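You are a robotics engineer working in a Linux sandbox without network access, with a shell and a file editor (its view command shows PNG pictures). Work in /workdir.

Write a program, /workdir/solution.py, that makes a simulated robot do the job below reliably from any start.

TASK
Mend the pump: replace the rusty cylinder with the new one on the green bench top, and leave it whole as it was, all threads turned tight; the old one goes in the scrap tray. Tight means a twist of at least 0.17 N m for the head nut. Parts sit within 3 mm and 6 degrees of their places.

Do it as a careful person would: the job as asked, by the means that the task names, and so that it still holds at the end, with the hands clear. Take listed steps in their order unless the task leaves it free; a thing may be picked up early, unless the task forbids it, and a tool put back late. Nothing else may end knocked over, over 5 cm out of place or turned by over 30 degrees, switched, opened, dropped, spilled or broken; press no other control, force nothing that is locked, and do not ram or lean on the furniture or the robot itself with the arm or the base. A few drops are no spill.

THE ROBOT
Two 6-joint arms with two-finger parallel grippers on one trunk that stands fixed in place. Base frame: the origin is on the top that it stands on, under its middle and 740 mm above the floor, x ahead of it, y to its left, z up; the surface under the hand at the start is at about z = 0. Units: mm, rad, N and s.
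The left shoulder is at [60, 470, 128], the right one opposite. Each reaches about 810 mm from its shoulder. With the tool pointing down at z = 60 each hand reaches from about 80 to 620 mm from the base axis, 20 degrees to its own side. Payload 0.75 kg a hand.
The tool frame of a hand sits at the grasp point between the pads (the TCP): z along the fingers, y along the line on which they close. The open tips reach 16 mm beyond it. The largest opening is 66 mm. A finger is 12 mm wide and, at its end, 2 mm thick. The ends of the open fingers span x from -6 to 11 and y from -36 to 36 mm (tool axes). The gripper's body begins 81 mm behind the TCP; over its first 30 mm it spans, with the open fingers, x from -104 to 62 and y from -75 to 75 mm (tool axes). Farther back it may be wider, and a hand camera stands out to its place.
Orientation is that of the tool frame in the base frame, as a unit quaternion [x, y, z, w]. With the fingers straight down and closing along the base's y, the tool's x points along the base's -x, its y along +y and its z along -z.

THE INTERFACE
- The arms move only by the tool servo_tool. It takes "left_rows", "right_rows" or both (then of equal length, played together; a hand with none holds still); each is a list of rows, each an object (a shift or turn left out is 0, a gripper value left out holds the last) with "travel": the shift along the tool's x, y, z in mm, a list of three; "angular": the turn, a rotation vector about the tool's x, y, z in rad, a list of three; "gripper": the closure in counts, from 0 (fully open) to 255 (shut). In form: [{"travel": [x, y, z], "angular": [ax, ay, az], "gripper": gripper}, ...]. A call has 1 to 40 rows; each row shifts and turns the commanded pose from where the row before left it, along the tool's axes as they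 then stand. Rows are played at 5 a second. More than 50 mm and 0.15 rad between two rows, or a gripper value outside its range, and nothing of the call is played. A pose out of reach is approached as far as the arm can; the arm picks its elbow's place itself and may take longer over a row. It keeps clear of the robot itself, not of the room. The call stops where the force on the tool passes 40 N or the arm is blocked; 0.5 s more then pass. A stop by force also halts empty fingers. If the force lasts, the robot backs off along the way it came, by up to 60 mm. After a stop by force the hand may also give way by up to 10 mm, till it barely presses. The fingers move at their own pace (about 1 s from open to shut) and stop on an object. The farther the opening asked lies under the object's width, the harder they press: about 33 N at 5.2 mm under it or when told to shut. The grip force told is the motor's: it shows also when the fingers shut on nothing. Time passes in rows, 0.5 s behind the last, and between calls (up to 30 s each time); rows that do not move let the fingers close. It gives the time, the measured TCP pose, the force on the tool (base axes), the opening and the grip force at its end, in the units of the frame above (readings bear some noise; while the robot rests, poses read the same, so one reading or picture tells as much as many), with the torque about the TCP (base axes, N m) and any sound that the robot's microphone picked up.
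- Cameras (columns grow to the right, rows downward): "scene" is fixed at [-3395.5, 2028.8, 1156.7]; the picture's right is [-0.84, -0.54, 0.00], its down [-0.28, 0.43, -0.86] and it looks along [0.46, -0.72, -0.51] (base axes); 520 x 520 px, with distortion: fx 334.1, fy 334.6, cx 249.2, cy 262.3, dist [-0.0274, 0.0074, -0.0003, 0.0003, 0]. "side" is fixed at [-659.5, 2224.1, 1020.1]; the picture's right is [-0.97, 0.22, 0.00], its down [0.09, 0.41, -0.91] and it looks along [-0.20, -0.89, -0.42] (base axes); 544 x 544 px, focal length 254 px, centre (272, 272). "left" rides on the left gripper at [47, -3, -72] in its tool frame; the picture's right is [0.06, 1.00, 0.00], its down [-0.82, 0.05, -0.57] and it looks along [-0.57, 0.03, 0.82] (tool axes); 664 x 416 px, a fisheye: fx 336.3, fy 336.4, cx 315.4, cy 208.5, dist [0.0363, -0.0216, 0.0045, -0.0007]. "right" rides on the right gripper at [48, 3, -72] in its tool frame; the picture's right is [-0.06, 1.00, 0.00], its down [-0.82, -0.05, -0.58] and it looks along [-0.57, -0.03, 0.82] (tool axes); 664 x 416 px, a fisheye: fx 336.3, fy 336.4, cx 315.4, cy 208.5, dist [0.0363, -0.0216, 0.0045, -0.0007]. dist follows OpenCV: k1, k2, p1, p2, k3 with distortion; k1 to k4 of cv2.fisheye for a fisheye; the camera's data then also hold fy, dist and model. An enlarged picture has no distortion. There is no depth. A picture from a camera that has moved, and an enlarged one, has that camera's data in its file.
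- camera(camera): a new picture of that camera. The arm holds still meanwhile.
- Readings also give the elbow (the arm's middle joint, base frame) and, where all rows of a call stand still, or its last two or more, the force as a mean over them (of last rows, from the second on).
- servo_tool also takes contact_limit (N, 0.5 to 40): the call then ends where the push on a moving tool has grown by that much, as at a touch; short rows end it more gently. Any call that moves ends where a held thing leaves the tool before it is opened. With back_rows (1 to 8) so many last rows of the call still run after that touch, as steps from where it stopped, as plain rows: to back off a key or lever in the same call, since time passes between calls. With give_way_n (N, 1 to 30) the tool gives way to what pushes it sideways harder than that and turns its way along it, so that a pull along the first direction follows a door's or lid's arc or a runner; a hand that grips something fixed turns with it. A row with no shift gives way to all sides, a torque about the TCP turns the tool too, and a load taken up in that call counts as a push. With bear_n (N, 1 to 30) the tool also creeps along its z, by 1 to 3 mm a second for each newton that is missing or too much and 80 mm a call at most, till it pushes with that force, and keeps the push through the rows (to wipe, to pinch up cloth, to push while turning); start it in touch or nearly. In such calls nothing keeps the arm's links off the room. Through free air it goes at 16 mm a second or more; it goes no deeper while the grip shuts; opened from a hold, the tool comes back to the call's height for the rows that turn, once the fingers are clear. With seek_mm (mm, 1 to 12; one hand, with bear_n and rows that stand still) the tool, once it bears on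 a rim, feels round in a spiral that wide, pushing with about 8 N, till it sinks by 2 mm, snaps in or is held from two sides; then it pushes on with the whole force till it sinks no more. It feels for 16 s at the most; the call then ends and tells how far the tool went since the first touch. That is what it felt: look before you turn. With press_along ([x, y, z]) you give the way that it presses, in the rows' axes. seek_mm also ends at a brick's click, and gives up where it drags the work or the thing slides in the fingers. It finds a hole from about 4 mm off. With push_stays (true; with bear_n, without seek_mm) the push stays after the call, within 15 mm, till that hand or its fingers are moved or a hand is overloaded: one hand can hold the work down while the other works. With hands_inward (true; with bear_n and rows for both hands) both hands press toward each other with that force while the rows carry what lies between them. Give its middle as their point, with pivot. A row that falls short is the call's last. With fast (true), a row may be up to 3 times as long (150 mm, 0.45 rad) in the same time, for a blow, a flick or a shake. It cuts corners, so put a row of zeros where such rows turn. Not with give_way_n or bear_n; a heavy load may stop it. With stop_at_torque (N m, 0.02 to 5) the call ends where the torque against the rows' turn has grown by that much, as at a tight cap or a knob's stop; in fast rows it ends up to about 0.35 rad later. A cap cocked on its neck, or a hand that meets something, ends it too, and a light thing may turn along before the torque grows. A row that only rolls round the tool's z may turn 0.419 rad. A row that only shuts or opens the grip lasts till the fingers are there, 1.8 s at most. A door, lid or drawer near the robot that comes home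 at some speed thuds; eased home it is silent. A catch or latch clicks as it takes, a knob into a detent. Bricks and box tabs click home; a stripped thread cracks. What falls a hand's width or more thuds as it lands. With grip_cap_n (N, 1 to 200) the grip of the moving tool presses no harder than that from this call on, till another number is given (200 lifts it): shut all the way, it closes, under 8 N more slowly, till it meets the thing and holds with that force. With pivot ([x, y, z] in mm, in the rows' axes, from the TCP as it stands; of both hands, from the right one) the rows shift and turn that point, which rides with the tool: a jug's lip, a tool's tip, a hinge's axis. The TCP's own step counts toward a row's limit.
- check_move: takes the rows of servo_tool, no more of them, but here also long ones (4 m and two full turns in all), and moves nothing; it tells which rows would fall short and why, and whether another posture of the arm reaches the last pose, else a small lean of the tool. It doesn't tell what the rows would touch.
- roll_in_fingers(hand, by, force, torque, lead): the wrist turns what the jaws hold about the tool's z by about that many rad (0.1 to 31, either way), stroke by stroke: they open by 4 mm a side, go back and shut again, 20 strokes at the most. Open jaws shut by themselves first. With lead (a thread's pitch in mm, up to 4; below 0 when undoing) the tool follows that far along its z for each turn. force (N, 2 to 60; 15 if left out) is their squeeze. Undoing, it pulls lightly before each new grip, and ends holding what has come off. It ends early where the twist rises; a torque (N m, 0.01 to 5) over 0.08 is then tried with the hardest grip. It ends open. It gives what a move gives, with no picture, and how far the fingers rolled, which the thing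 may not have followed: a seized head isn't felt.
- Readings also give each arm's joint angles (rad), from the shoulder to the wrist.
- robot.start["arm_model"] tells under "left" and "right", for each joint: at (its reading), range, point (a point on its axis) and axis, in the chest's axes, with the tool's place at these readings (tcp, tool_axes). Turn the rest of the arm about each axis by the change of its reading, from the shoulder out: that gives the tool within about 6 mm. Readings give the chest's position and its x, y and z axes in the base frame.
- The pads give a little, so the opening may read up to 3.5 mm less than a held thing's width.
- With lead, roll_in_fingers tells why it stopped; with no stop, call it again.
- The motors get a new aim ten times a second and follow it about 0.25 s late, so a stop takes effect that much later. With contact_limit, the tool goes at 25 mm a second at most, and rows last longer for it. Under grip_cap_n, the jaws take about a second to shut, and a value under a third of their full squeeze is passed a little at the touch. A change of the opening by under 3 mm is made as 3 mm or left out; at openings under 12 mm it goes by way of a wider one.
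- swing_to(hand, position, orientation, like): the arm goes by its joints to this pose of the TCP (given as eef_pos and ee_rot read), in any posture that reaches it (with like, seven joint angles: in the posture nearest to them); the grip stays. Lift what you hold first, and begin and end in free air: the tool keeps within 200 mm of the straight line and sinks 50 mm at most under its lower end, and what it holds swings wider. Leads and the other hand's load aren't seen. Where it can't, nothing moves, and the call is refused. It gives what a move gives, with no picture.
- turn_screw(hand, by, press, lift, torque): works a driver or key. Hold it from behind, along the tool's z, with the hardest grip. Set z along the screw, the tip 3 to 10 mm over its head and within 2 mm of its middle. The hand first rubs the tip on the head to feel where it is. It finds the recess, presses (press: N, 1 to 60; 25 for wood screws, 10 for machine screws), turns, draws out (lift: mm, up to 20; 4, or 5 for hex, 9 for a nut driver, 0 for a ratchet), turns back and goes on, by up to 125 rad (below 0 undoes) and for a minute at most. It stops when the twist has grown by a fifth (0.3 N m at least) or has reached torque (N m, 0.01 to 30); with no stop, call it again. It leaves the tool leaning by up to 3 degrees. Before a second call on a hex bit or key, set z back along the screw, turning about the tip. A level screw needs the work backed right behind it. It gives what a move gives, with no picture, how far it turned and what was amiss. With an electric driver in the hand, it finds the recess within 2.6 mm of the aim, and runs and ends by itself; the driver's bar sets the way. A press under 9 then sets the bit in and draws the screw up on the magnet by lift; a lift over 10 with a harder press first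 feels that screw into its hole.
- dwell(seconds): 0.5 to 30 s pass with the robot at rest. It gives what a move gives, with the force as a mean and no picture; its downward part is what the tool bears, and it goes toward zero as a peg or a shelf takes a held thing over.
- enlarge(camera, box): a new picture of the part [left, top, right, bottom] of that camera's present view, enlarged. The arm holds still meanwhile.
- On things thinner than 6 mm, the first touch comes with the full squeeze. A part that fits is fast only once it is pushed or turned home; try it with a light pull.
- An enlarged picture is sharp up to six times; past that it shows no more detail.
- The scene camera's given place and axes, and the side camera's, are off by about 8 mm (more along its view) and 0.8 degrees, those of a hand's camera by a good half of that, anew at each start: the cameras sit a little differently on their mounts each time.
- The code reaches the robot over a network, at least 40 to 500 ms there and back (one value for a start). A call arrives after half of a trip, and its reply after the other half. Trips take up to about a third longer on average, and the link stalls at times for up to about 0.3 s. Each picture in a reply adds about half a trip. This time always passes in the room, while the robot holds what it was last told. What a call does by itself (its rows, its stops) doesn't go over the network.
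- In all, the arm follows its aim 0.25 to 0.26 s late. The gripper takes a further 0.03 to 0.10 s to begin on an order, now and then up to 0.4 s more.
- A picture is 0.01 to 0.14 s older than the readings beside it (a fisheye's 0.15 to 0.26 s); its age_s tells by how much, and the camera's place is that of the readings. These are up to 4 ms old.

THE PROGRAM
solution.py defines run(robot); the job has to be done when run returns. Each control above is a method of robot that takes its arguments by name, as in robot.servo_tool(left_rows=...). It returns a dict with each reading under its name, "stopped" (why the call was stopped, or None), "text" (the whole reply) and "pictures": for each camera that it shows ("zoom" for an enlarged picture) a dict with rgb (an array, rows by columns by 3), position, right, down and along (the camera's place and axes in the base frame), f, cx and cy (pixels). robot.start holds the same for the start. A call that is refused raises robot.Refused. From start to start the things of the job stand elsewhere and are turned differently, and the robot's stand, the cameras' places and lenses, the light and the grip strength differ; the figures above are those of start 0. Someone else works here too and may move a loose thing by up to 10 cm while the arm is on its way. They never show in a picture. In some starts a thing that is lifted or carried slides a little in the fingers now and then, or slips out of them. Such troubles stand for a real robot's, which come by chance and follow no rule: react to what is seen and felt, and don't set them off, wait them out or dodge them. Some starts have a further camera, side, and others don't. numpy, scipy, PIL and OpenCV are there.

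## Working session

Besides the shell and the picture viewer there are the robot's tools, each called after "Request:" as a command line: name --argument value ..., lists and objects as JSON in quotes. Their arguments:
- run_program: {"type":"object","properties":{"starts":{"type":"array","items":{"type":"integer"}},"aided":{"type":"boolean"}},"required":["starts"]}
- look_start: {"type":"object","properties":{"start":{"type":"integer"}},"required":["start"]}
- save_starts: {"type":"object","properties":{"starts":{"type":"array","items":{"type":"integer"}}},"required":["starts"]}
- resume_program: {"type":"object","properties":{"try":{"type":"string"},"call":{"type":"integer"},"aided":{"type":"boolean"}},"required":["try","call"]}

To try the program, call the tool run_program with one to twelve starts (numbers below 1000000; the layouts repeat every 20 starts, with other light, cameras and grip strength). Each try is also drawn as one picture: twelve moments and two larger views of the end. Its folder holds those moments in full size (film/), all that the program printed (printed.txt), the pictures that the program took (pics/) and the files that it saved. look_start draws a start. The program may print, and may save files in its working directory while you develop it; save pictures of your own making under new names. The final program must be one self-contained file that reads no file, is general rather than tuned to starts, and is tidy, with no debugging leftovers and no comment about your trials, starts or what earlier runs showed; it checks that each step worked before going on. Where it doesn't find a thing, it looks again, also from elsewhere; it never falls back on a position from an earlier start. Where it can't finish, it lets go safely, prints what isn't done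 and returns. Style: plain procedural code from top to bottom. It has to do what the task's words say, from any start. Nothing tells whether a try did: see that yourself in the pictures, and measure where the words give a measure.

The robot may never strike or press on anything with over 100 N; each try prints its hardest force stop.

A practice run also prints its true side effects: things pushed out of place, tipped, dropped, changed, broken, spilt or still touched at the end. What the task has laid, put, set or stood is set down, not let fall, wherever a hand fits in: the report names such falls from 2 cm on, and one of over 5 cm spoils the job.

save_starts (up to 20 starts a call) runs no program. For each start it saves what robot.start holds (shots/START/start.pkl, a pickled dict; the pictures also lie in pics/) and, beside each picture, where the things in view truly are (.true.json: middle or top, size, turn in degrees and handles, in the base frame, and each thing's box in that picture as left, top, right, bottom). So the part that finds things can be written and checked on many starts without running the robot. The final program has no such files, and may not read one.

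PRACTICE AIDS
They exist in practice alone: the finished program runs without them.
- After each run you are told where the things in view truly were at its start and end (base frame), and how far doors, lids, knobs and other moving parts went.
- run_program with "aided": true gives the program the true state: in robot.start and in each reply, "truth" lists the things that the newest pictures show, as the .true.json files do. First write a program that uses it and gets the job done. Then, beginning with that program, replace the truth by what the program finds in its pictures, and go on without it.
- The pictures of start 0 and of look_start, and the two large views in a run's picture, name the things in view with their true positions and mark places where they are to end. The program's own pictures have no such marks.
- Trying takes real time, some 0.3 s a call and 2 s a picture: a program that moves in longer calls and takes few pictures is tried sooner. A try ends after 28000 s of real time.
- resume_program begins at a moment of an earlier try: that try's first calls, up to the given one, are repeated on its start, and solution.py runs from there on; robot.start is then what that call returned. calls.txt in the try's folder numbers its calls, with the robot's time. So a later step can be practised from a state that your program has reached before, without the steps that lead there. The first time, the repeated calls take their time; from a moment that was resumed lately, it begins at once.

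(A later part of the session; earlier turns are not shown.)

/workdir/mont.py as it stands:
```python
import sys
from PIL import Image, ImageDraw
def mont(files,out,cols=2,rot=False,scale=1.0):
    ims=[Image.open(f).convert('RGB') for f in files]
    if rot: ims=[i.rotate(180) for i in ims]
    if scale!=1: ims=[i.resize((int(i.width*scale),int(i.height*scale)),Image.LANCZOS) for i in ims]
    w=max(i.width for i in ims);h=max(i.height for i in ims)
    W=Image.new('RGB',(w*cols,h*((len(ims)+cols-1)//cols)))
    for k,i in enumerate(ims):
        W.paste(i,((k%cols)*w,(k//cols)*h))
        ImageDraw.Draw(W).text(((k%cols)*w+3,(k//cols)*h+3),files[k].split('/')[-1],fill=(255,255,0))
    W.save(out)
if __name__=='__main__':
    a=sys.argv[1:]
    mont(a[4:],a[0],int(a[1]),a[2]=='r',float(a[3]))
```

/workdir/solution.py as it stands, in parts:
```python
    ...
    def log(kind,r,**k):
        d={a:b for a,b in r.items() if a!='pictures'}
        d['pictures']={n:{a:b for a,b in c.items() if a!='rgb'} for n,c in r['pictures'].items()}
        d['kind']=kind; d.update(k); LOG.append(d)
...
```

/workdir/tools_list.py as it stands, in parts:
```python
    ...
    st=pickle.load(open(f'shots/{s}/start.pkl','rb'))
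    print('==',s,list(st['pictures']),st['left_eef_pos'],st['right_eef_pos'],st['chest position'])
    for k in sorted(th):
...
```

Request:
run_program --starts '[0,20]'

```text
start 0: the program ran to its end; ended at 116 s after 118 calls; force stops 0; side effects: none; picture: runs/004_start0/film.png
truly, at the start (base frame, mm): cylinder middle [357.0, 84.0, 25.0], turned -99.0 degrees; head gasket middle [175.0, 75.0, 160.0], turned -90.0 degrees; head cover middle [175.0, 75.0, 176.0], turned -90.0 degrees; cylinder middle [175.0, -115.0, 125.0], turned -90.0 degrees; valve plate middle [175.0, -115.0, 154.0], turned -90.0 degrees; head gasket middle [175.0, -115.0, 160.0], turned -90.0 degrees; head cover middle [175.0, -115.0, 175.0], turned -90.0 degrees; copper pipe middle [175.0, -20.0, 203.0], turned -90.0 degrees; head nut middle [136.0, 75.0, 194.0], turned -90.0 degrees; head nut middle [214.0, 75.0, 194.0], turned -90.0 degrees; head nut middle [136.0, -115.0, 194.0], turned -90.0 degrees; head nut middle [214.0, -115.0, 194.0], turned -90.0 degrees; rusty cylinder middle [175.0, 75.0, 125.0], turned -90.0 degrees; pump scrap top [317.0, 217.0, 4.0], turned -122.0 degrees; leaflet middle [387.0, -242.0, 133.0], turned -88.0 degrees; scrap tray middle [317.0, 217.0, 13.0], turned -122.0 degrees
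truly, at the end (base frame, mm): cylinder middle [357.0, 84.0, 25.0], turned -99.0 degrees; valve plate middle [175.0, 75.0, 154.0], turned -90.0 degrees; head gasket middle [175.0, 75.0, 160.0], turned -90.0 degrees; head cover middle [175.0, 75.0, 176.0], turned -90.0 degrees; cylinder middle [175.0, -115.0, 125.0], turned -90.0 degrees; valve plate middle [175.0, -115.0, 154.0], turned -90.0 degrees; head gasket middle [175.0, -115.0, 160.0], turned -90.0 degrees; head cover middle [175.0, -115.0, 175.0], turned -90.0 degrees; copper pipe middle [175.0, -20.0, 203.0], turned -90.0 degrees; head nut middle [136.0, 75.0, 194.0], turned -90.0 degrees; head nut middle [214.0, 75.0, 194.0], turned -90.0 degrees; head nut middle [136.0, -115.0, 194.0], turned -90.0 degrees; head nut middle [214.0, -115.0, 194.0], turned -90.0 degrees; rusty cylinder middle [175.0, 75.0, 125.0], turned -90.0 degrees; pump scrap top [317.0, 217.0, 4.0], turned -122.0 degrees; leaflet middle [387.0, -242.0, 133.0], turned -88.0 degrees

start 20: the program ran to its end; ended at 123 s after 118 calls; force stops 0; side effects: none; picture: runs/004_start20/film.png
truly, at the start (base frame, mm): cylinder middle [357.0, 84.0, 25.0], turned -99.0 degrees; head gasket middle [175.0, 75.0, 160.0], turned -90.0 degrees; head cover middle [175.0, 75.0, 176.0], turned -90.0 degrees; cylinder middle [175.0, -115.0, 125.0], turned -90.0 degrees; valve plate middle [175.0, -115.0, 154.0], turned -90.0 degrees; head gasket middle [175.0, -115.0, 160.0], turned -90.0 degrees; head cover middle [175.0, -115.0, 175.0], turned -90.0 degrees; copper pipe middle [175.0, -20.0, 203.0], turned -90.0 degrees; head nut middle [136.0, 75.0, 194.0], turned -90.0 degrees; head nut middle [214.0, 75.0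, 194.0], turned -90.0 degrees; head nut middle [136.0, -115.0, 194.0], turned -90.0 degrees; head nut middle [214.0, -115.0, 194.0], turned -90.0 degrees; rusty cylinder middle [175.0, 75.0, 125.0], turned -90.0 degrees; pump scrap top [317.0, 217.0, 4.0], turned -122.0 degrees; leaflet middle [387.0, -242.0, 133.0], turned -88.0 degrees; scrap tray middle [317.0, 217.0, 13.0], turned -122.0 degrees
truly, at the end (base frame, mm): cylinder middle [357.0, 84.0, 25.0], turned -99.0 degrees; valve plate middle [175.0, 75.0, 154.0], turned -90.0 degrees; head gasket middle [175.0, 75.0, 160.0], turned -90.0 degrees; head cover middle [175.0, 75.0, 176.0], turned -90.0 degrees; cylinder middle [175.0, -115.0, 125.0], turned -90.0 degrees; valve plate middle [175.0, -115.0, 154.0], turned -90.0 degrees; head gasket middle [175.0, -115.0, 160.0], turned -90.0 degrees; head cover middle [175.0, -115.0, 175.0], turned -90.0 degrees; copper pipe middle [175.0, -20.0, 203.0], turned -90.0 degrees; head nut middle [136.0, 75.0, 194.0], turned -90.0 degrees; head nut middle [214.0, 75.0, 194.0], turned -90.0 degrees; head nut middle [136.0, -115.0, 194.0], turned -90.0 degrees; head nut middle [214.0, -115.0, 194.0], turned -90.0 degrees; rusty cylinder middle [175.0, 75.0, 125.0], turned -90.0 degrees; pump scrap top [317.0, 217.0, 4.0], turned -122.0 degrees; leaflet middle [387.0, -242.0, 133.0], turned -88.0 degrees
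```

```bash
cd /workdir; ls runs/*
```

```text
runs/002_start0:
calls.txt
film
film.png
pics
printed.txt
solution.py

runs/003_start0:
calls.txt
film
film.png
pics
printed.txt
solution.py

runs/004_start0:
calls.txt
film
film.png
log.pkl
pics
printed.txt
solution.py

runs/004_start20:
calls.txt
film
film.png
log.pkl
pics
printed.txt
solution.py
```

```bash
cd /workdir; mkdir -p dev; cat > dev/util.py <<'E'
import numpy as np, pickle, glob, json, os
from PIL import Image
from scipy.spatial.transform import Rotation as Rot
np.set_printoptions(suppress=True,precision=2,linewidth=200)
def load(run,imgs=True):
    L=pickle.load(open(f'/workdir/runs/{run}/log.pkl','rb'))
    files=sorted(glob.glob(f'/workdir/runs/{run}/pics/*.png'),key=lambda f:int(os.path.basename(f).split('_')[0]))
    first={os.path.basename(f)[4:-4]:f for f in files if os.path.basename(f).startswith('000')}
    rest=[f for f in files if not os.path.basename(f).startswith('000')]
    k=0
    for d in L:
        for n,c in d['pictures'].items():
            if d['kind']=='start': f=first.get(n)
            else: f=rest[k]; k+=1
            c['file']=f
            if imgs and f: c['rgb']=np.array(Image.open(f).convert('RGB'))
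    return L
E
cat > dev/k1.py <<'E'
from util import *
from scipy.optimize import least_squares
J=[0,1,3,4,5,6]
def fk(m,q,chest):
    R=np.eye(3);t=np.zeros(3)
    for j,a in zip(J,q):
        Rj=Rot.from_rotvec(np.array(m['axis'][j])/np.linalg.norm(m['axis'][j])*(a-m['at'][j])).as_matrix(); pj=np.array(m['point'][j])
        t=t+R@(pj-Rj@pj); R=R@Rj
    return R@m['tcp']+t+chest, R@np.array(m['tool_axes']).T
def ik(m,p,R,q0,chest):
    def f(q):
        a,B=fk(m,q,chest); return np.r_[a-p,200*Rot.from_matrix(B@R.T).as_rotvec()]
    return least_squares(f,q0).x
for run in('004_start0','004_start20'):
    L=load(run,False); M=L[0]['arm_model']; chest=np.array([0,0,128.])
    print(run, M['left']['point'],M['left']['tcp'])
    prev=None
    for d in L:
        if d['kind']!='go':continue
        h=d['hand']; q=np.array(d[h+'_joint angles'])[J]
        p,R=fk(M[h],q,chest)
        qc=ik(M[h],*d['cmd'],q,chest)
        if prev is None: prev=(q,qc)
        if run=='004_start0': print((p-d[h+'_eef_pos']).round(1),'dcmd',((qc-prev[1])*1000).round(0),'dq',((q-prev[0])*1000).round(0),'err',((q-qc)*1000).round(0), (np.array(d[h+'_eef_pos'])-d['cmd'][0]).round(1))
        prev=(q,qc)
E
cd dev; python3 k1.py
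```

```text
004_start0 [[60.0, 470.0, -48.0], [60.0, 470.0, 0.0], [60.0, 470.0, 0.0], [118.4, 370.5, 283.3], [209.8, 214.8, 369.3], [255.5, 136.9, 412.3], [254.8, 137.7, 307.5]] [254.2, 138.5, 212.5]
[ 0.5 -0.2  0.1] dcmd [0. 0. 0. 0. 0. 0.] dq [0. 0. 0. 0. 0. 0.] err [ 3. -2. -0. -3. -1.  0.] [-1.1  0.3  0.7]
[ 0.4 -0.  -0.2] dcmd [  18.  169. -183.    0.   14.   18.] dq [  17.  157. -167.    0.    6.   15.] err [  2. -14.  16.  -3.  -8.  -2.] [-1.2  2.   2. ]
[ 0.5 -0.2  0.6] dcmd [  44. -373.  519.   -0. -146.   44.] dq [  42. -339.  501.   -1. -140.   44.] err [ 0. 20. -2. -4. -3. -2.] [ 0.6 -3.7 -7.1]
[ 0.1  0.  -0.3] dcmd [-169.  201. -193.   -0.   -8. -169.] dq [-167.  165. -176.    0.  -10. -166.] err [  3. -16.  15.  -4.  -5.   1.] [-1.4  3.1  2.4]
[ 0.   0.1 -0.4] dcmd [ -34. -135.   77.   -0.   58. -819.] dq [ -30. -100.   61.   -2.   57. -815.] err [ 7. 19. -2. -5. -6.  6.] [ 0.  -4.9 -6.2]
[0.3 0.3 0.3] dcmd [ -37. -132.  159.   -1.  -27. -823.] dq [ -40. -133.  155.    0.  -17. -822.] err [ 4. 19. -6. -5.  4.  7.] [ 0.3 -3.4 -4.8]
[-0.  -0.2 -0.4] dcmd [  54.  178. -116.    0.  -62.   54.] dq [  49.  149. -103.    0.  -61.   45.] err [ -1. -10.   7.  -5.   5.  -2.] [0.1 4.  2.4]
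[-0.  -0.5  0. ] dcmd [ -60.   46. -129.   -1.   83. -846.] dq [ -58.   45. -129.    2.   76. -841.] err [  2. -11.   7.  -2.  -2.   3.] [-1.   2.6  2.3]
[-0.2  0.2  0.5] dcmd [ -12.  116. -165.   -0.   48. -780.] dq [ -10.  115. -169.   -2.   51. -782.] err [  4. -13.   3.  -4.   1.   1.] [-1.6  1.9  3.8]
[ 0.2 -0.  -0.1] dcmd [ 195. -266.  381. -259. -166. 1707.] dq [ 194. -235.  373. -259. -166. 1707.] err [ 3. 19. -5. -4.  1.  1.] [ 0.1 -3.6 -5.2]
[-0.1 -0.4 -0.2] dcmd [-266.  114. -145.  509.  188. -158.] dq [-264.   82. -133.  505.  180. -157.] err [  5. -14.   7.  -7.  -7.   2.] [-1.   1.9  2.8]
[-0.4  0.1  0.2] dcmd [ -27. -468.  647.  -43. -672. -126.] dq [ -26. -444.  636.  -42. -662. -122.] err [ 5. 10. -4. -6.  2.  6.] [ 0.4 -1.5 -2.5]
[-0.3 -0.  -0.8] dcmd [-257. -249.  514.  485. -390. -568.] dq [-259. -247.  511.  485. -387. -569.] err [ 4. 12. -7. -7.  5.  4.] [ 0.3 -1.1 -0.7]
[ 0.4  0.2 -0. ] dcmd [-314.   -7.  335.  626.   52. -820.] dq [-319.  -32.  339.  639.   47. -829.] err [ -1. -13.  -3.   6.   0.  -4.] [ 0.5 -0.7  4.8]
[-0.3  0.   0.2] dcmd [  640.   411. -1190. -1317.   910.  1490.] dq [  641.   405. -1173. -1321.   902.  1494.] err [ -0. -20.  14.   2.  -8.   0.] [-1.5  3.3  1.3]
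[-0.1  0.2 -0.1] dcmd [ 227.  394. -511.    1.  117. 1798.] dq [ 227.  401. -517.   -7.  121. 1794.] err [ -0. -13.   9.  -6.  -4.  -4.] [0.8 2.5 2.8]
[-0.   0.3  0. ] dcmd [-0. -0.  0. -0. -0. -0.] dq [ 3.  2. -3. -4.  3.  2.] err [  3. -11.   6. -10.  -1.  -2.] [0.3 2.2 2.7]
[-0.3 -0.2 -0.4] dcmd [ 0.  0. -0.  0.  0.  0.] dq [ 0.  2. -2.  4.  0.  0.] err [ 3. -9.  4. -6. -1. -2.] [-0.1  2.   2.9]
[-0.2 -0.2  0.2] dcmd [-0. -0.  0.  0.  0. -0.] dq [ 0.  0. -2.  2.  0.  0.] err [ 3. -9.  2. -4. -1. -2.] [-0.5  1.8  2.9]
[-0.2 -0.3 -0.6] dcmd [ 0.  0. -0. -0.  0.  0.] dq [ 0.  2.  0. -2.  2.  0.] err [ 3. -7.  2. -6.  1. -2.] [-0.1  2.   2.9]
[ 0.4 -0.1  0. ] dcmd [ 0. -0.  0. -0. -0.  0.] dq [ 0.  0. -2. -2. -2.  0.] err [ 3. -7. -0. -8. -1. -2.] [-0.3  1.3  2.8]
[-0.  -0.1 -0.4] dcmd [ -75.  -58.  189.  -16. -125.  -76.] dq [ -72.  -26.  184.  -12. -120.  -67.] err [ 6. 26. -5. -3.  4.  7.] [-0.8 -3.9 -8.2]
[-0.4 -0.  -0.3] dcmd [-22. -29.  66.   0. -46. -57.] dq [-22. -37.  75.   0. -54. -57.] err [ 6. 17.  4. -4. -4.  7.] [-0.4 -2.8 -7.8]
[ 0.1 -0.   0.1] dcmd [ 56.  -2.  14.   4. -19.  71.] dq [ 50.   0.   5.   3. -12.  61.] err [-1. 20. -5. -5.  4. -3.] [ 1.7 -2.4 -6.4]
[-0.   0.1  0.4] dcmd [-42.   4. -28.  -7.  40.  11.] dq [-36.  -2.  -7.  -7.  26.  12.] err [  5.  14.  16.  -4. -11.  -2.] [ -0.7  -2.1 -10.4]
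[-0.2  0.2  0.1] dcmd [ -7.  18. -12.   6.  -9. -65.] dq [ -7.   0. -17.   4.   2. -57.] err [ 5. -4. 11. -6.  1.  6.] [-1.   1.9 -1.5]
[ 0.4 -0.2 -0.3] dcmd [ 21.   4. -18.  17.  22.  62.] dq [ 17.   2. -23.  14.  22.  55.] err [ 1. -7.  5. -9.  1. -1.] [0.6 2.5 1.4]
[0.4 0.4 0.4] dcmd [ 16.  21. -47. -44.  48.  32.] dq [ 16.  14. -44. -37.  44.  34.] err [  0. -14.   8.  -2.  -3.   1.] [-0.8  2.2  2.6]
[ 0.1 -0.3  0.1] dcmd [-64.  10.  -3.  63.  20. -99.] dq [-58.   9.   0.  56.  17. -89.] err [  7. -15.  11.  -9.  -6.  10.] [-1.7  2.4  2.5]
[-0.3  0.2  0. ] dcmd [  5. -41.  52. -28. -55. -24.] dq [  2.  -4.  39. -24. -47. -28.] err [ 4. 22. -2. -5.  2.  6.] [ 0.6 -3.3 -7.9]
[-0.4 -0.4 -0.1] dcmd [ 61. -27.  35. -21. -47. 107.] dq [ 58. -28.  35. -18. -49.  97.] err [ 1. 21. -2. -2.  0. -3.] [ 0.9 -2.9 -7.7]
[ 0.2  0.5 -0.1] dcmd [ -26.   59. -106.   37.   66.  -49.] dq [-20.  23. -91.  28.  60. -38.] err [  7. -15.  14. -11.  -6.   8.] [-1.6  2.2  2.2]
[-0.5 -0.1 -0.8] dcmd [-32. -32.  65. -15. -12. -80.] dq [-33.   0.  49.  -5.  -6. -82.] err [ 6. 16. -3. -1.  0.  6.] [-0.9 -3.2 -4.8]
[-0.1 -0.1  0.2] dcmd [ 26.  46. -86. -20.  41.  44.] dq [ 23.  17. -77. -23.  37.  42.] err [  3. -12.   6.  -4.  -4.   4.] [-0.8  1.8  2.9]
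[0.  0.2 0.1] dcmd [  -8. -105.  173.   23. -116.   16.] dq [  -7.  -73.  162.   19. -110.   16.] err [ 4. 20. -5. -8.  2.  4.] [ 1.  -3.3 -6.4]
[ 0.2 -0.   0. ] dcmd [  39.   74. -104.  -27.  100.   84.] dq [ 35.  37. -85. -19.  89.  78.] err [ -0. -17.  15.  -0.  -9.  -2.] [-0.7  2.7  2.2]
[ 0.2 -0.  -0.1] dcmd [-32. -28.  57.  28. -41. -80.] dq [-25.   0.  35.  19. -28. -68.] err [ 7. 11. -7. -9.  4. 10.] [-0.8 -2.  -1.9]
[-0.   0.  -0.3] dcmd [ -1.  46. -43.   6.  -2. -18.] dq [ -3.  24. -27.   9.  -7. -23.] err [  5. -11.   8.  -6.  -1.   5.] [-1.6  2.2  2.1]
[ 0.4  0.  -0.2] dcmd [ 20.   5. -52. -28.  29.  18.] dq [ 14.   7. -54. -26.  26.   9.] err [-1. -9.  7. -4. -4. -4.] [0.3 1.7 1.9]
[-0.6  0.4 -0.4] dcmd [ 16. -53. 101.  20. -54.  57.] dq [ 19. -17.  89.  12. -43.  56.] err [  2.  27.  -5. -12.   7.  -5.] [ 2.8 -3.2 -8.6]
[ 0.2 -0.1 -0.3] dcmd [ -48.   73. -140.   17.   97.  -28.] dq [ -47.   31. -118.   21.   80.  -23.] err [  3. -15.  16.  -8. -10.   0.] [-0.5  2.6  1.6]
[0.1 0.  0.1] dcmd [  -2.  -82.  138.  -11. -111.  -62.] dq [  0. -42. 117.  -7. -98. -57.] err [ 5. 25. -5. -4.  3.  5.] [-0.4 -4.  -8.6]
[-0.4 -0.4  0. ] dcmd [ 51.  12.  -3. -31.  11.  56.] dq [ 47.   2.   3. -30.   0.  52.] err [ 1. 15.  1. -2. -8.  1.] [ 1.1 -3.  -6.2]
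[ 0.1  0.2 -0.2] dcmd [-60.  17. -34.  57.  55.   5.] dq [-59.  -2. -26.  54.  60.   2.] err [ 2. -4.  9. -5. -3. -2.] [-0.2  1.3 -0.7]
[ 0.4 -0.2 -0. ] dcmd [ 52. -30.  32. -21. -28.  32.] dq [ 50.  -3.  19. -21. -23.  36.] err [-0. 23. -4. -5.  3.  2.] [ 1.5 -2.9 -7.5]
[-0.1 -0.1 -0.6] dcmd [-17.  47. -16. -35. -20. -36.] dq [-12.  10.  -3. -31. -21. -35.] err [  4. -14.   9.  -1.   2.   3.] [-2.2  3.3  3.4]
[ 0.1 -0.  -0.4] dcmd [-11. -30.   7.  31. -11.  -7.] dq [ -9.   0.   0.  19. -10.  -3.] err [  6.  16.   3. -13.   3.   8.] [ 0.4 -1.1 -6.5]
[-0.2  0.1  0.2] dcmd [ -4.  10. -11.   2.  12. -20.] dq [ -5.  -2.  -4.   7.   3. -21.] err [ 5.  3. 10. -8. -6.  6.] [-0.  -0.4 -4.5]
[0.4 0.3 0.2] dcmd [  5.  -5. -14.  -1.   8.  25.] dq [ -2.   0. -14.   4.   9.  16.] err [-2.  8. 10. -3. -5. -3.] [ 1.1 -0.6 -6.4]
[-0.2  0.1  0.1] dcmd [-14.   8.  -5.   3.  15. -12.] dq [-8.  0. -5.  1. 12. -7.] err [ 4.  0. 11. -5. -8.  2.] [-0.2 -0.3 -3.3]
[ 0.2 -0.3  0.4] dcmd [ 18.  -6.  26. -23. -31.  22.] dq [ 14.   0.  10. -22. -19.  17.] err [-0.  7. -5. -4.  4. -3.] [ 0.9 -0.4 -1.5]
[-0.2 -0.1  0.2] dcmd [ -0.  15. -34.  11.  29.  -9.] dq [  3.   0. -14.   9.  12.  -3.] err [  3.  -8.  15.  -6. -13.   3.] [ 0.   0.9 -1.3]
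[0.1 0.3 0.2] dcmd [  3. -32.  45.  -9. -31.  -1.] dq [  2.  -3.  30.  -9. -17.  -2.] err [ 2. 21.  0. -6.  1.  3.] [ 0.9 -2.8 -8.4]
[-0.3 -0.1 -0. ] dcmd [ -8.  18. -19.   4.   9.  11.] dq [ -5.   0. -12.   5.   7.   5.] err [ 5.  3.  8. -5. -1. -4.] [-0.9  0.4 -3.4]
[-0.2  0.2  0.2] dcmd [ 10.  -0.   3.  -6.   8. -11.] dq [ 5.  0. -2. -3.  5. -5.] err [ 0.  3.  3. -2. -3.  2.] [ 0.6 -0.9 -2.3]
[ 0.4 -0.2  0.1] dcmd [ -9.  17. -29.   8.  19. -14.] dq [ -4.   3. -23.   3.  19. -12.] err [  5. -11.   8.  -7.  -4.   4.] [-1.6  2.   1.8]
[-0.3  0.1  0.1] dcmd [ -3. -27.  42.   4. -22.  15.] dq [  0.   0.  28.   0. -14.  12.] err [  8.  16.  -6. -12.   4.   1.] [ 0.1 -2.7 -4.5]
[ 0.3  0.1 -0.3] dcmd [  1.   4.  -5.   6. -21.  24.] dq [ -3.  -1.   2.   9. -19.  23.] err [ 4. 11.  0. -9.  6. -0.] [ 0.1 -0.4 -4.3]
[ 0.1 -0.1 -0.2] dcmd [ -1.   4.  -8.   6.  22. -15.] dq [-2.  0.  0.  8. 10. -9.] err [ 3.  7.  8. -7. -6.  6.] [ 0.3 -1.  -5.1]
[-0.   0.2 -0.1] dcmd [  3.  23. -30.  -2.  22. -23.] dq [  2.   3. -26.  -1.  21. -23.] err [  2. -13.  12.  -5.  -7.   6.] [-0.5  2.   1.7]
[0.4 0.3 0.1] dcmd [ 19. -26.  42. -31. -49.  18.] dq [ 17.   0.  23. -28. -38.  12.] err [-0. 13. -7. -3.  4. -1.] [ 0.6 -2.2 -3.1]
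[-0.3 -0.1  0.1] dcmd [-33.  19. -43.  39.  47. -22.] dq [-27.   0. -27.  35.  37. -22.] err [ 6. -6. 10. -6. -6. -1.] [-1.1  0.9 -0.4]
[ 0.1 -0.   0.3] dcmd [ 11. -30.  47. -13. -23.   2.] dq [  3.  -2.  35.  -7. -18.   2.] err [-2. 21. -3. -1. -0. -1.] [ 1.7 -3.2 -7.8]
[ 0.1  0.1 -0. ] dcmd [  1.  29. -46.  -8.  17.  18.] dq [  5.   0. -31. -12.   9.  19.] err [ 2. -8. 12. -5. -8.  0.] [-0.2  1.  -0.6]
[ 0.4 -0.2  0.2] dcmd [  6. -33.  54.  -2. -26.  -5.] dq [  7.   0.  31.  -4. -11.   0.] err [  2.  25. -11.  -6.   7.   6.] [ 0.9 -3.4 -6.9]
[ 0.4 -0.3  0.4] dcmd [ -1.   9. -13.  -2.  -1.   1.] dq [-2. -1.  0.  0. -5.  0.] err [ 2. 15.  2. -4.  3.  5.] [ 0.1 -0.8 -6.9]
[ 0.5  0.  -0.2] dcmd [-15.   9. -10.   2.   9. -25.] dq [-12.   0.  -5.   0.   2. -23.] err [ 5.  6.  8. -6. -4.  6.] [-0.8 -0.8 -4.5]
[0.3 0.  0.2] dcmd [ 9.  7. -6. 13. -1. 36.] dq [ 5.  0. -5. 11.  3. 28.] err [ 0. -1.  9. -8. -0. -1.] [ 0.8  1.6 -2.4]
[ 0.5 -0.   0.1] dcmd [  7. -10.  25. -12. -23.  -7.] dq [  7.   0.   7.  -9. -17.   0.] err [  1.  10. -10.  -6.   6.   5.] [ 0.8 -1.3 -1.1]
[ 0.1  0.  -0.4] dcmd [ -5.   6. -20.  11.  33. -17.] dq [  0.   0.  -5.   5.  28. -16.] err [  5.   4.   6. -11.   1.   6.] [-0.1  0.5 -2.7]
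[ 0.1 -0.1 -0.3] dcmd [ 10.  -1.  -5. -16.   2.  22.] dq [ 4.  0. -2. -9.  0.  9.] err [-1.  4.  9. -4. -1. -7.] [ 0.8  0.8 -3.9]
[0.1 0.1 0.3] dcmd [-442. -528.  369.   13.  155. -442.] dq [-443. -524.  358.   14.  148. -436.] err [-2.  8. -3. -3. -8. -1.] [ 2.8 -2.2 -1.4]
[ 0.4  0.4 -0.2] dcmd [ 441.  464. -408.    0.  -56.  441.] dq [ 448.  456. -395.   -5.  -49.  445.] err [ 6. -0. 11. -8. -1.  3.] [-1.3 -1.4 -2.9]
[ 0.5  0.2 -0. ] dcmd [-118. -166.  232.   -0.  -65. -903.] dq [-112. -138.  213.   -5.  -61. -896.] err [ 11.  28.  -8. -12.   3.  10.] [ 0.1  5.  -6.8]
[-0.5  0.1 -0.3] dcmd [   0.   -0.    0.   -1.    0. -785.] dq [  -1.   -4.    4.    0.    0. -790.] err [ 10.  24.  -4. -12.   3.   6.] [ 0.9  3.9 -6.4]
[ 0.3 -0.  -0.5] dcmd [  38.  111.  -71.   84. -288.   44.] dq [  35.   89.  -61.   78. -281.   45.] err [  7.   2.   6. -17.  10.   7.] [-0.5 -2.7 -3.3]
[ 0.2 -0.1 -0.5] dcmd [  23.   79.  -24.   49. -222.    7.] dq [  19.   77.  -18.   49. -228.    5.] err [  3.   0.  13. -17.   5.   5.] [ 0.8 -3.  -5.3]
004_start20 [[60.0, 470.0, -48.0], [60.0, 470.0, 0.0], [60.0, 470.0, 0.0], [118.9, 369.7, 282.9], [210.3, 214.2, 369.3], [256.0, 136.5, 412.5], [255.2, 137.3, 307.8]] [254.6, 138.1, 212.8]
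```

```bash
cd /workdir; P=runs/004_start20/pics; F=$(ls $P/*_left.png | sed -n 2,17p); python3 mont.py v/a.png 3 n 1 $F $(ls $P/*_right.png | sed -n 3,4p)
```

```text
(no output)
```

View /workdir/v/a.png

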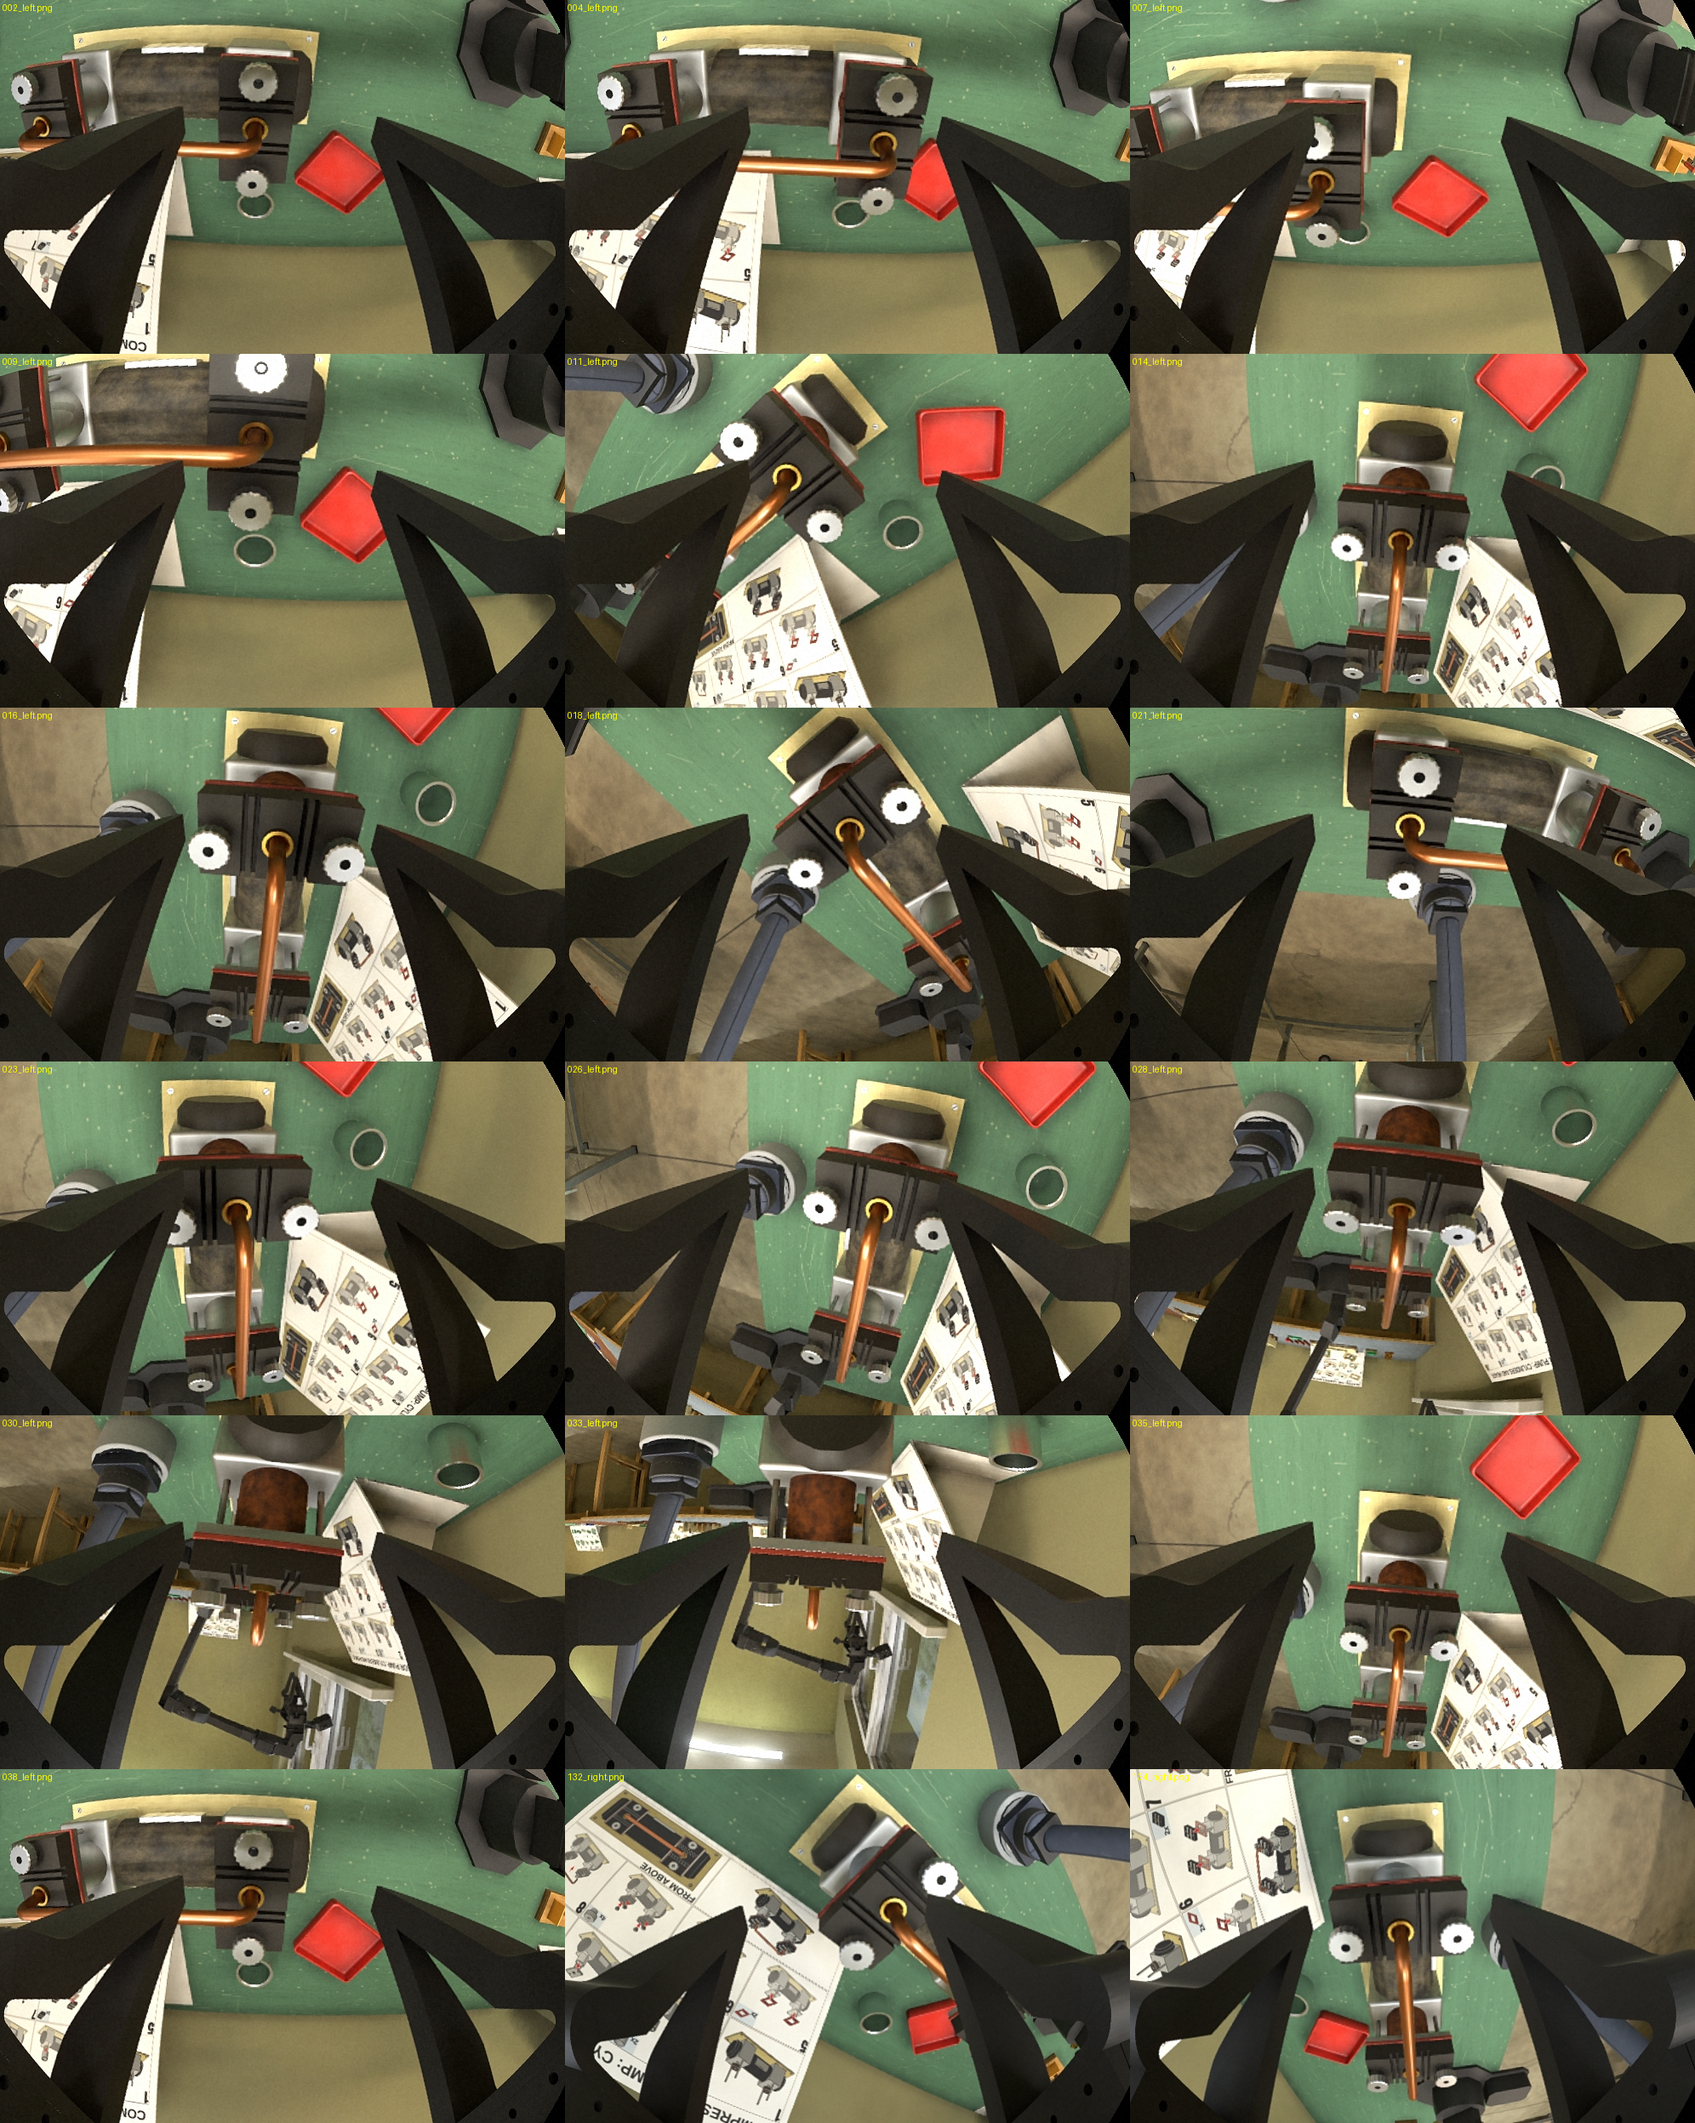

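```bash
cd /workdir/dev; cat > vis0.py <<'E'
from util import *
import cv2
from scipy.optimize import least_squares
def T(R,p):
    M=np.eye(4);M[:3,:3]=R;M[:3,3]=p;return M
def camT(c):
    R=np.array([c['right'],c['down'],c['along']]).T
    return T(Rot.from_matrix(R).as_matrix(),c['position'])
def tr(M,P): return P@M[:3,:3].T+M[:3,3]
def proj(c,Q):
    if c.get('model')=='fisheye':
        r=np.hypot(Q[...,0],Q[...,1])+1e-9;t=np.arctan2(r,Q[...,2]);k=c['dist']
        s=t*(1+k[0]*t**2+k[1]*t**4+k[2]*t**6+k[3]*t**8)/r
    else: s=1/np.maximum(Q[...,2],1e-3)
    return np.stack([c['cx']+c['f']*s*Q[...,0],c['cy']+c.get('fy',c['f'])*s*Q[...,1]],-1)
def rays(c,uv):
    uv=np.array(uv,float)
    x=(uv[...,0]-c['cx'])/c['f'];y=(uv[...,1]-c['cy'])/c.get('fy',c['f'])
    if c.get('model')=='fisheye':
        td=np.hypot(x,y)+1e-9;t=td.copy();k=c['dist']
        for i in range(10): t=td/(1+k[0]*t**2+k[1]*t**4+k[2]*t**6+k[3]*t**8)
        return np.stack([np.sin(t)*x/td,np.sin(t)*y/td,np.cos(t)],-1)
    d=np.stack([x,y,np.ones_like(x)],-1);return d/np.linalg.norm(d,axis=-1,keepdims=True)
def show(c,pts=(),scale=2,box=None,grid=0):
    im=c['rgb']; x0,y0=0,0
    if box: x0,y0,x1,y1=box; im=im[y0:y1,x0:x1]
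    im=cv2.resize(im,None,fx=scale,fy=scale,interpolation=cv2.INTER_CUBIC)
    if grid:
        for x in range((x0+grid-1)//grid*grid,x0+im.shape[1]//scale,grid):
            X=int((x-x0+.5)*scale);cv2.line(im,(X,0),(X,8),(255,255,0));cv2.putText(im,str(x),(X+2,18),0,.4,(255,255,0))
        for y in range((y0+grid-1)//grid*grid,y0+im.shape[0]//scale,grid):
            Y=int((y-y0+.5)*scale);cv2.line(im,(0,Y),(8,Y),(255,255,0));cv2.putText(im,str(y),(10,Y+4),0,.4,(255,255,0))
    for uv,col in pts:
        for u,v in np.atleast_2d(uv):
            if abs(u)<5000 and abs(v)<5000: cv2.circle(im,(int(((u-x0+.5)*scale-.5)*16),int(((v-y0+.5)*scale-.5)*16)),16,col,-1,cv2.LINE_AA,4)
    return im
def tile(ims,cols,out):
    h=max(i.shape[0] for i in ims);w=max(i.shape[1] for i in ims)
    W=np.zeros((h*((len(ims)+cols-1)//cols),w*cols,3),np.uint8)
    for k,i in enumerate(ims): W[k//cols*h:k//cols*h+i.shape[0],k%cols*w:k%cols*w+i.shape[1]]=i
    Image.fromarray(W).save('/workdir/v/'+out)
def line(a,b,st=3):
    a=np.array(a,float);b=np.array(b,float);n=max(2,int(np.linalg.norm(b-a)/st))
    return a+(b-a)*((np.arange(n)+.5)/n)[:,None]
def rect(x,y0,y1,z,st=3):
    return np.vstack([line((-x,y0,z),(x,y0,z),st),line((x,y0,z),(x,y1,z),st),line((x,y1,z),(-x,y1,z),st),line((-x,y1,z),(-x,y0,z),st)])
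def circ(x,y,z,r,n=24):
    a=np.arange(n)*2*np.pi/n;return np.c_[x+r*np.cos(a),y+r*np.sin(a),np.full(n,z)]
E
cat > g1.py <<'E'
from vis0 import *
L=load('004_start20'); C=[d['pictures'][d['hand']] for d in L if d['kind']=='cam']
P=[rect(55,-265,75,5,6)]
for y in(0,-190):
    P+=[rect(50,y-28,y+28,184),circ(39,y,204,12.3),circ(-39,y,204,12.3),circ(0,y,189,10)]
P=np.vstack(P)+[175,75,0]
tile([show(C[i],[(proj(C[i],tr(np.linalg.inv(camT(C[i])),P)),(0,255,255))],scale=3,box=(0,0,480,300) if i!=6 else (120,0,600,300),grid=20) for i in(1,6)],1,'a.png')
E
python3 g1.py
```

```text
(no output)
```

View /workdir/v/a.png

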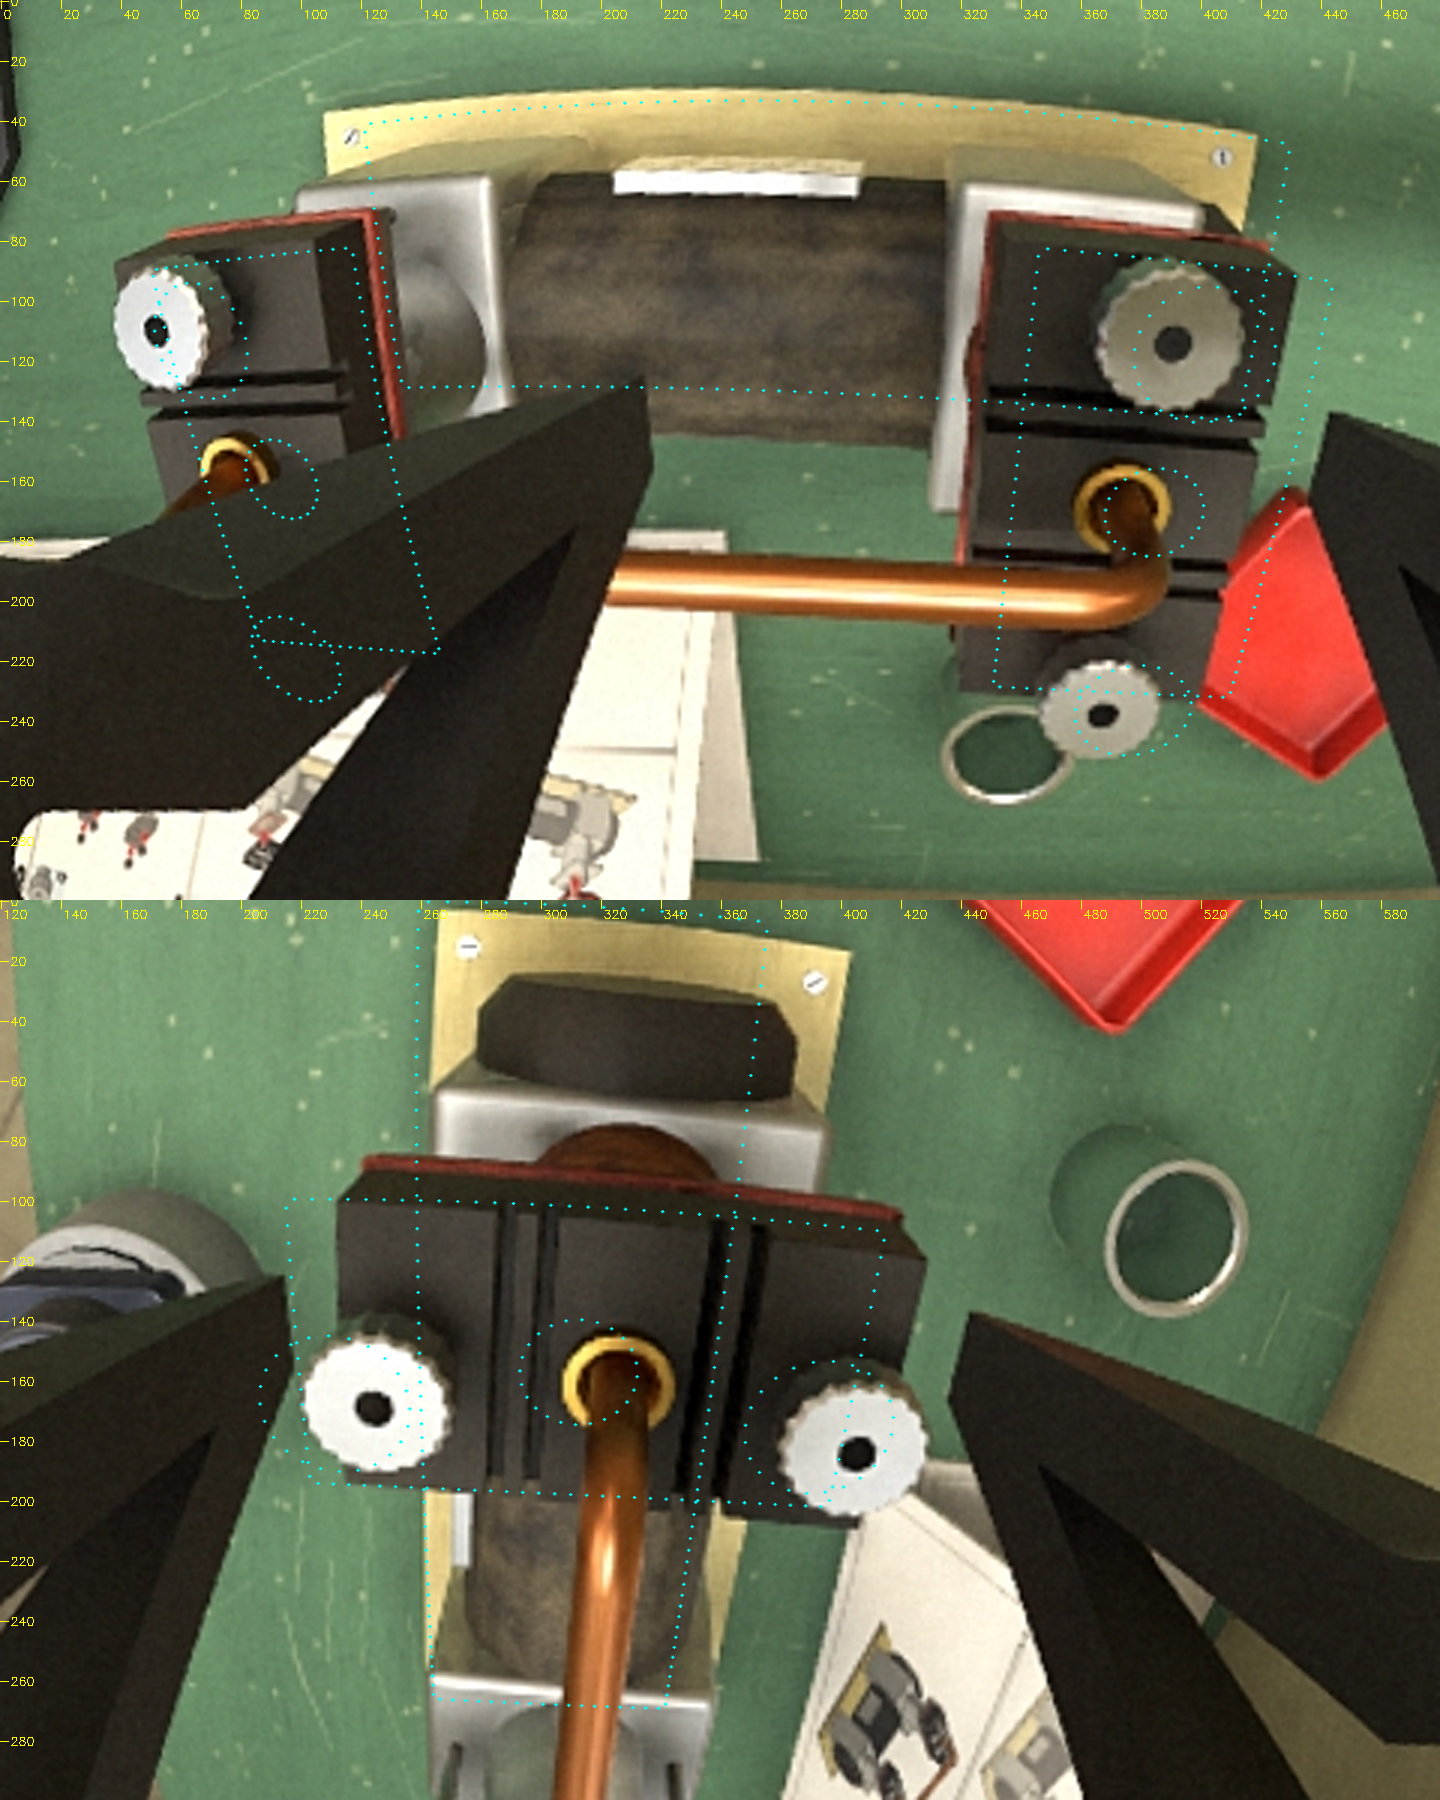

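```bash
cd /workdir/dev; cat > g2.py <<'E'
from vis0 import *
L=load('004_start20'); C=[d['pictures'][d['hand']] for d in L if d['kind']=='cam']
def obs(g):
    bx,y1,y0,bz,sx,s1,s0,kx,ky=g
    A=[((-39,0,204),(390.5,113.5)),((39,0,204),(367,237.5)),((-39,-190,204),(51.5,110)),((0,0,189),(373.5,169)),((-bx,y1,bz),(418.5,44.5)),((-bx,y0,bz),(107.5,37)),((-sx,s1,bz),(407,52)),((-sx,s0,bz),(116.5,45)),((-50,28,184),(431.5,91)),((-50,-218,184),(38,87)),((-kx,-ky,100),(317,60.5)),((kx,-ky,100),(309.5,170)),((-kx,-190+ky,100),(164,57.5))]
    B=[((-39,0,204),(244,169)),((39,0,204),(405,184)),((0,0,189),(325.5,160.5)),((-50,28,184),(232.5,99.5)),((50,28,184),(428.3,119)),((-bx,y1,bz),(265.5,3)),((bx,y1,bz),(403.5,17)),((-sx,s1,bz),(276,15.3)),((sx,s1,bz),(391,27)),((-kx,ky,100),(264.5,62.5)),((kx,ky,100),(396.5,75)),((50,-28,184),(406,209))]
    return A,B
def f(x):
    r=[]
    for c,O,d in zip((C[1],C[6]),obs(x[12:]),(x[:6],x[6:12])):
        M=camT(c)@T(Rot.from_rotvec(d[:3]).as_matrix(),d[3:])
        P=np.array([o[0] for o in O])+[175,75,0]
        r.append((proj(c,tr(np.linalg.inv(M),P))+.33-np.array([o[1] for o in O])).ravel())
    return np.concatenate(r)
s=least_squares(f,np.r_[np.zeros(12),60,75,-265,5,50,65,-255,50,35]);print(s.x,s.fun)
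E
python3 g2.py
```

```text
[   0.04    0.05    0.01   -1.99    8.72    3.38    0.02   -0.02   -0.04   -2.19    1.79   -1.4    65.42   75.98 -263.27    8.53   54.94   64.31 -252.03   48.08   33.32] [-0.25  0.35 -0.11 -0.91  0.8  -0.15 -0.32  0.02  0.36 -0.21 -0.03 -0.23  0.05  0.11 -0.01 -0.13  0.39 -0.29 -0.98 -0.04  0.88 -0.08 -0.42  0.64 -0.34  0.99  0.75 -0.51 -0.38 -0.71  0.21  1.1  -0.82
  0.17  0.25 -0.05  0.16  0.24 -0.27  0.01 -0.1   0.15 -0.1  -0.11  0.2  -0.66  0.41 -0.12 -0.33  0.48]
```

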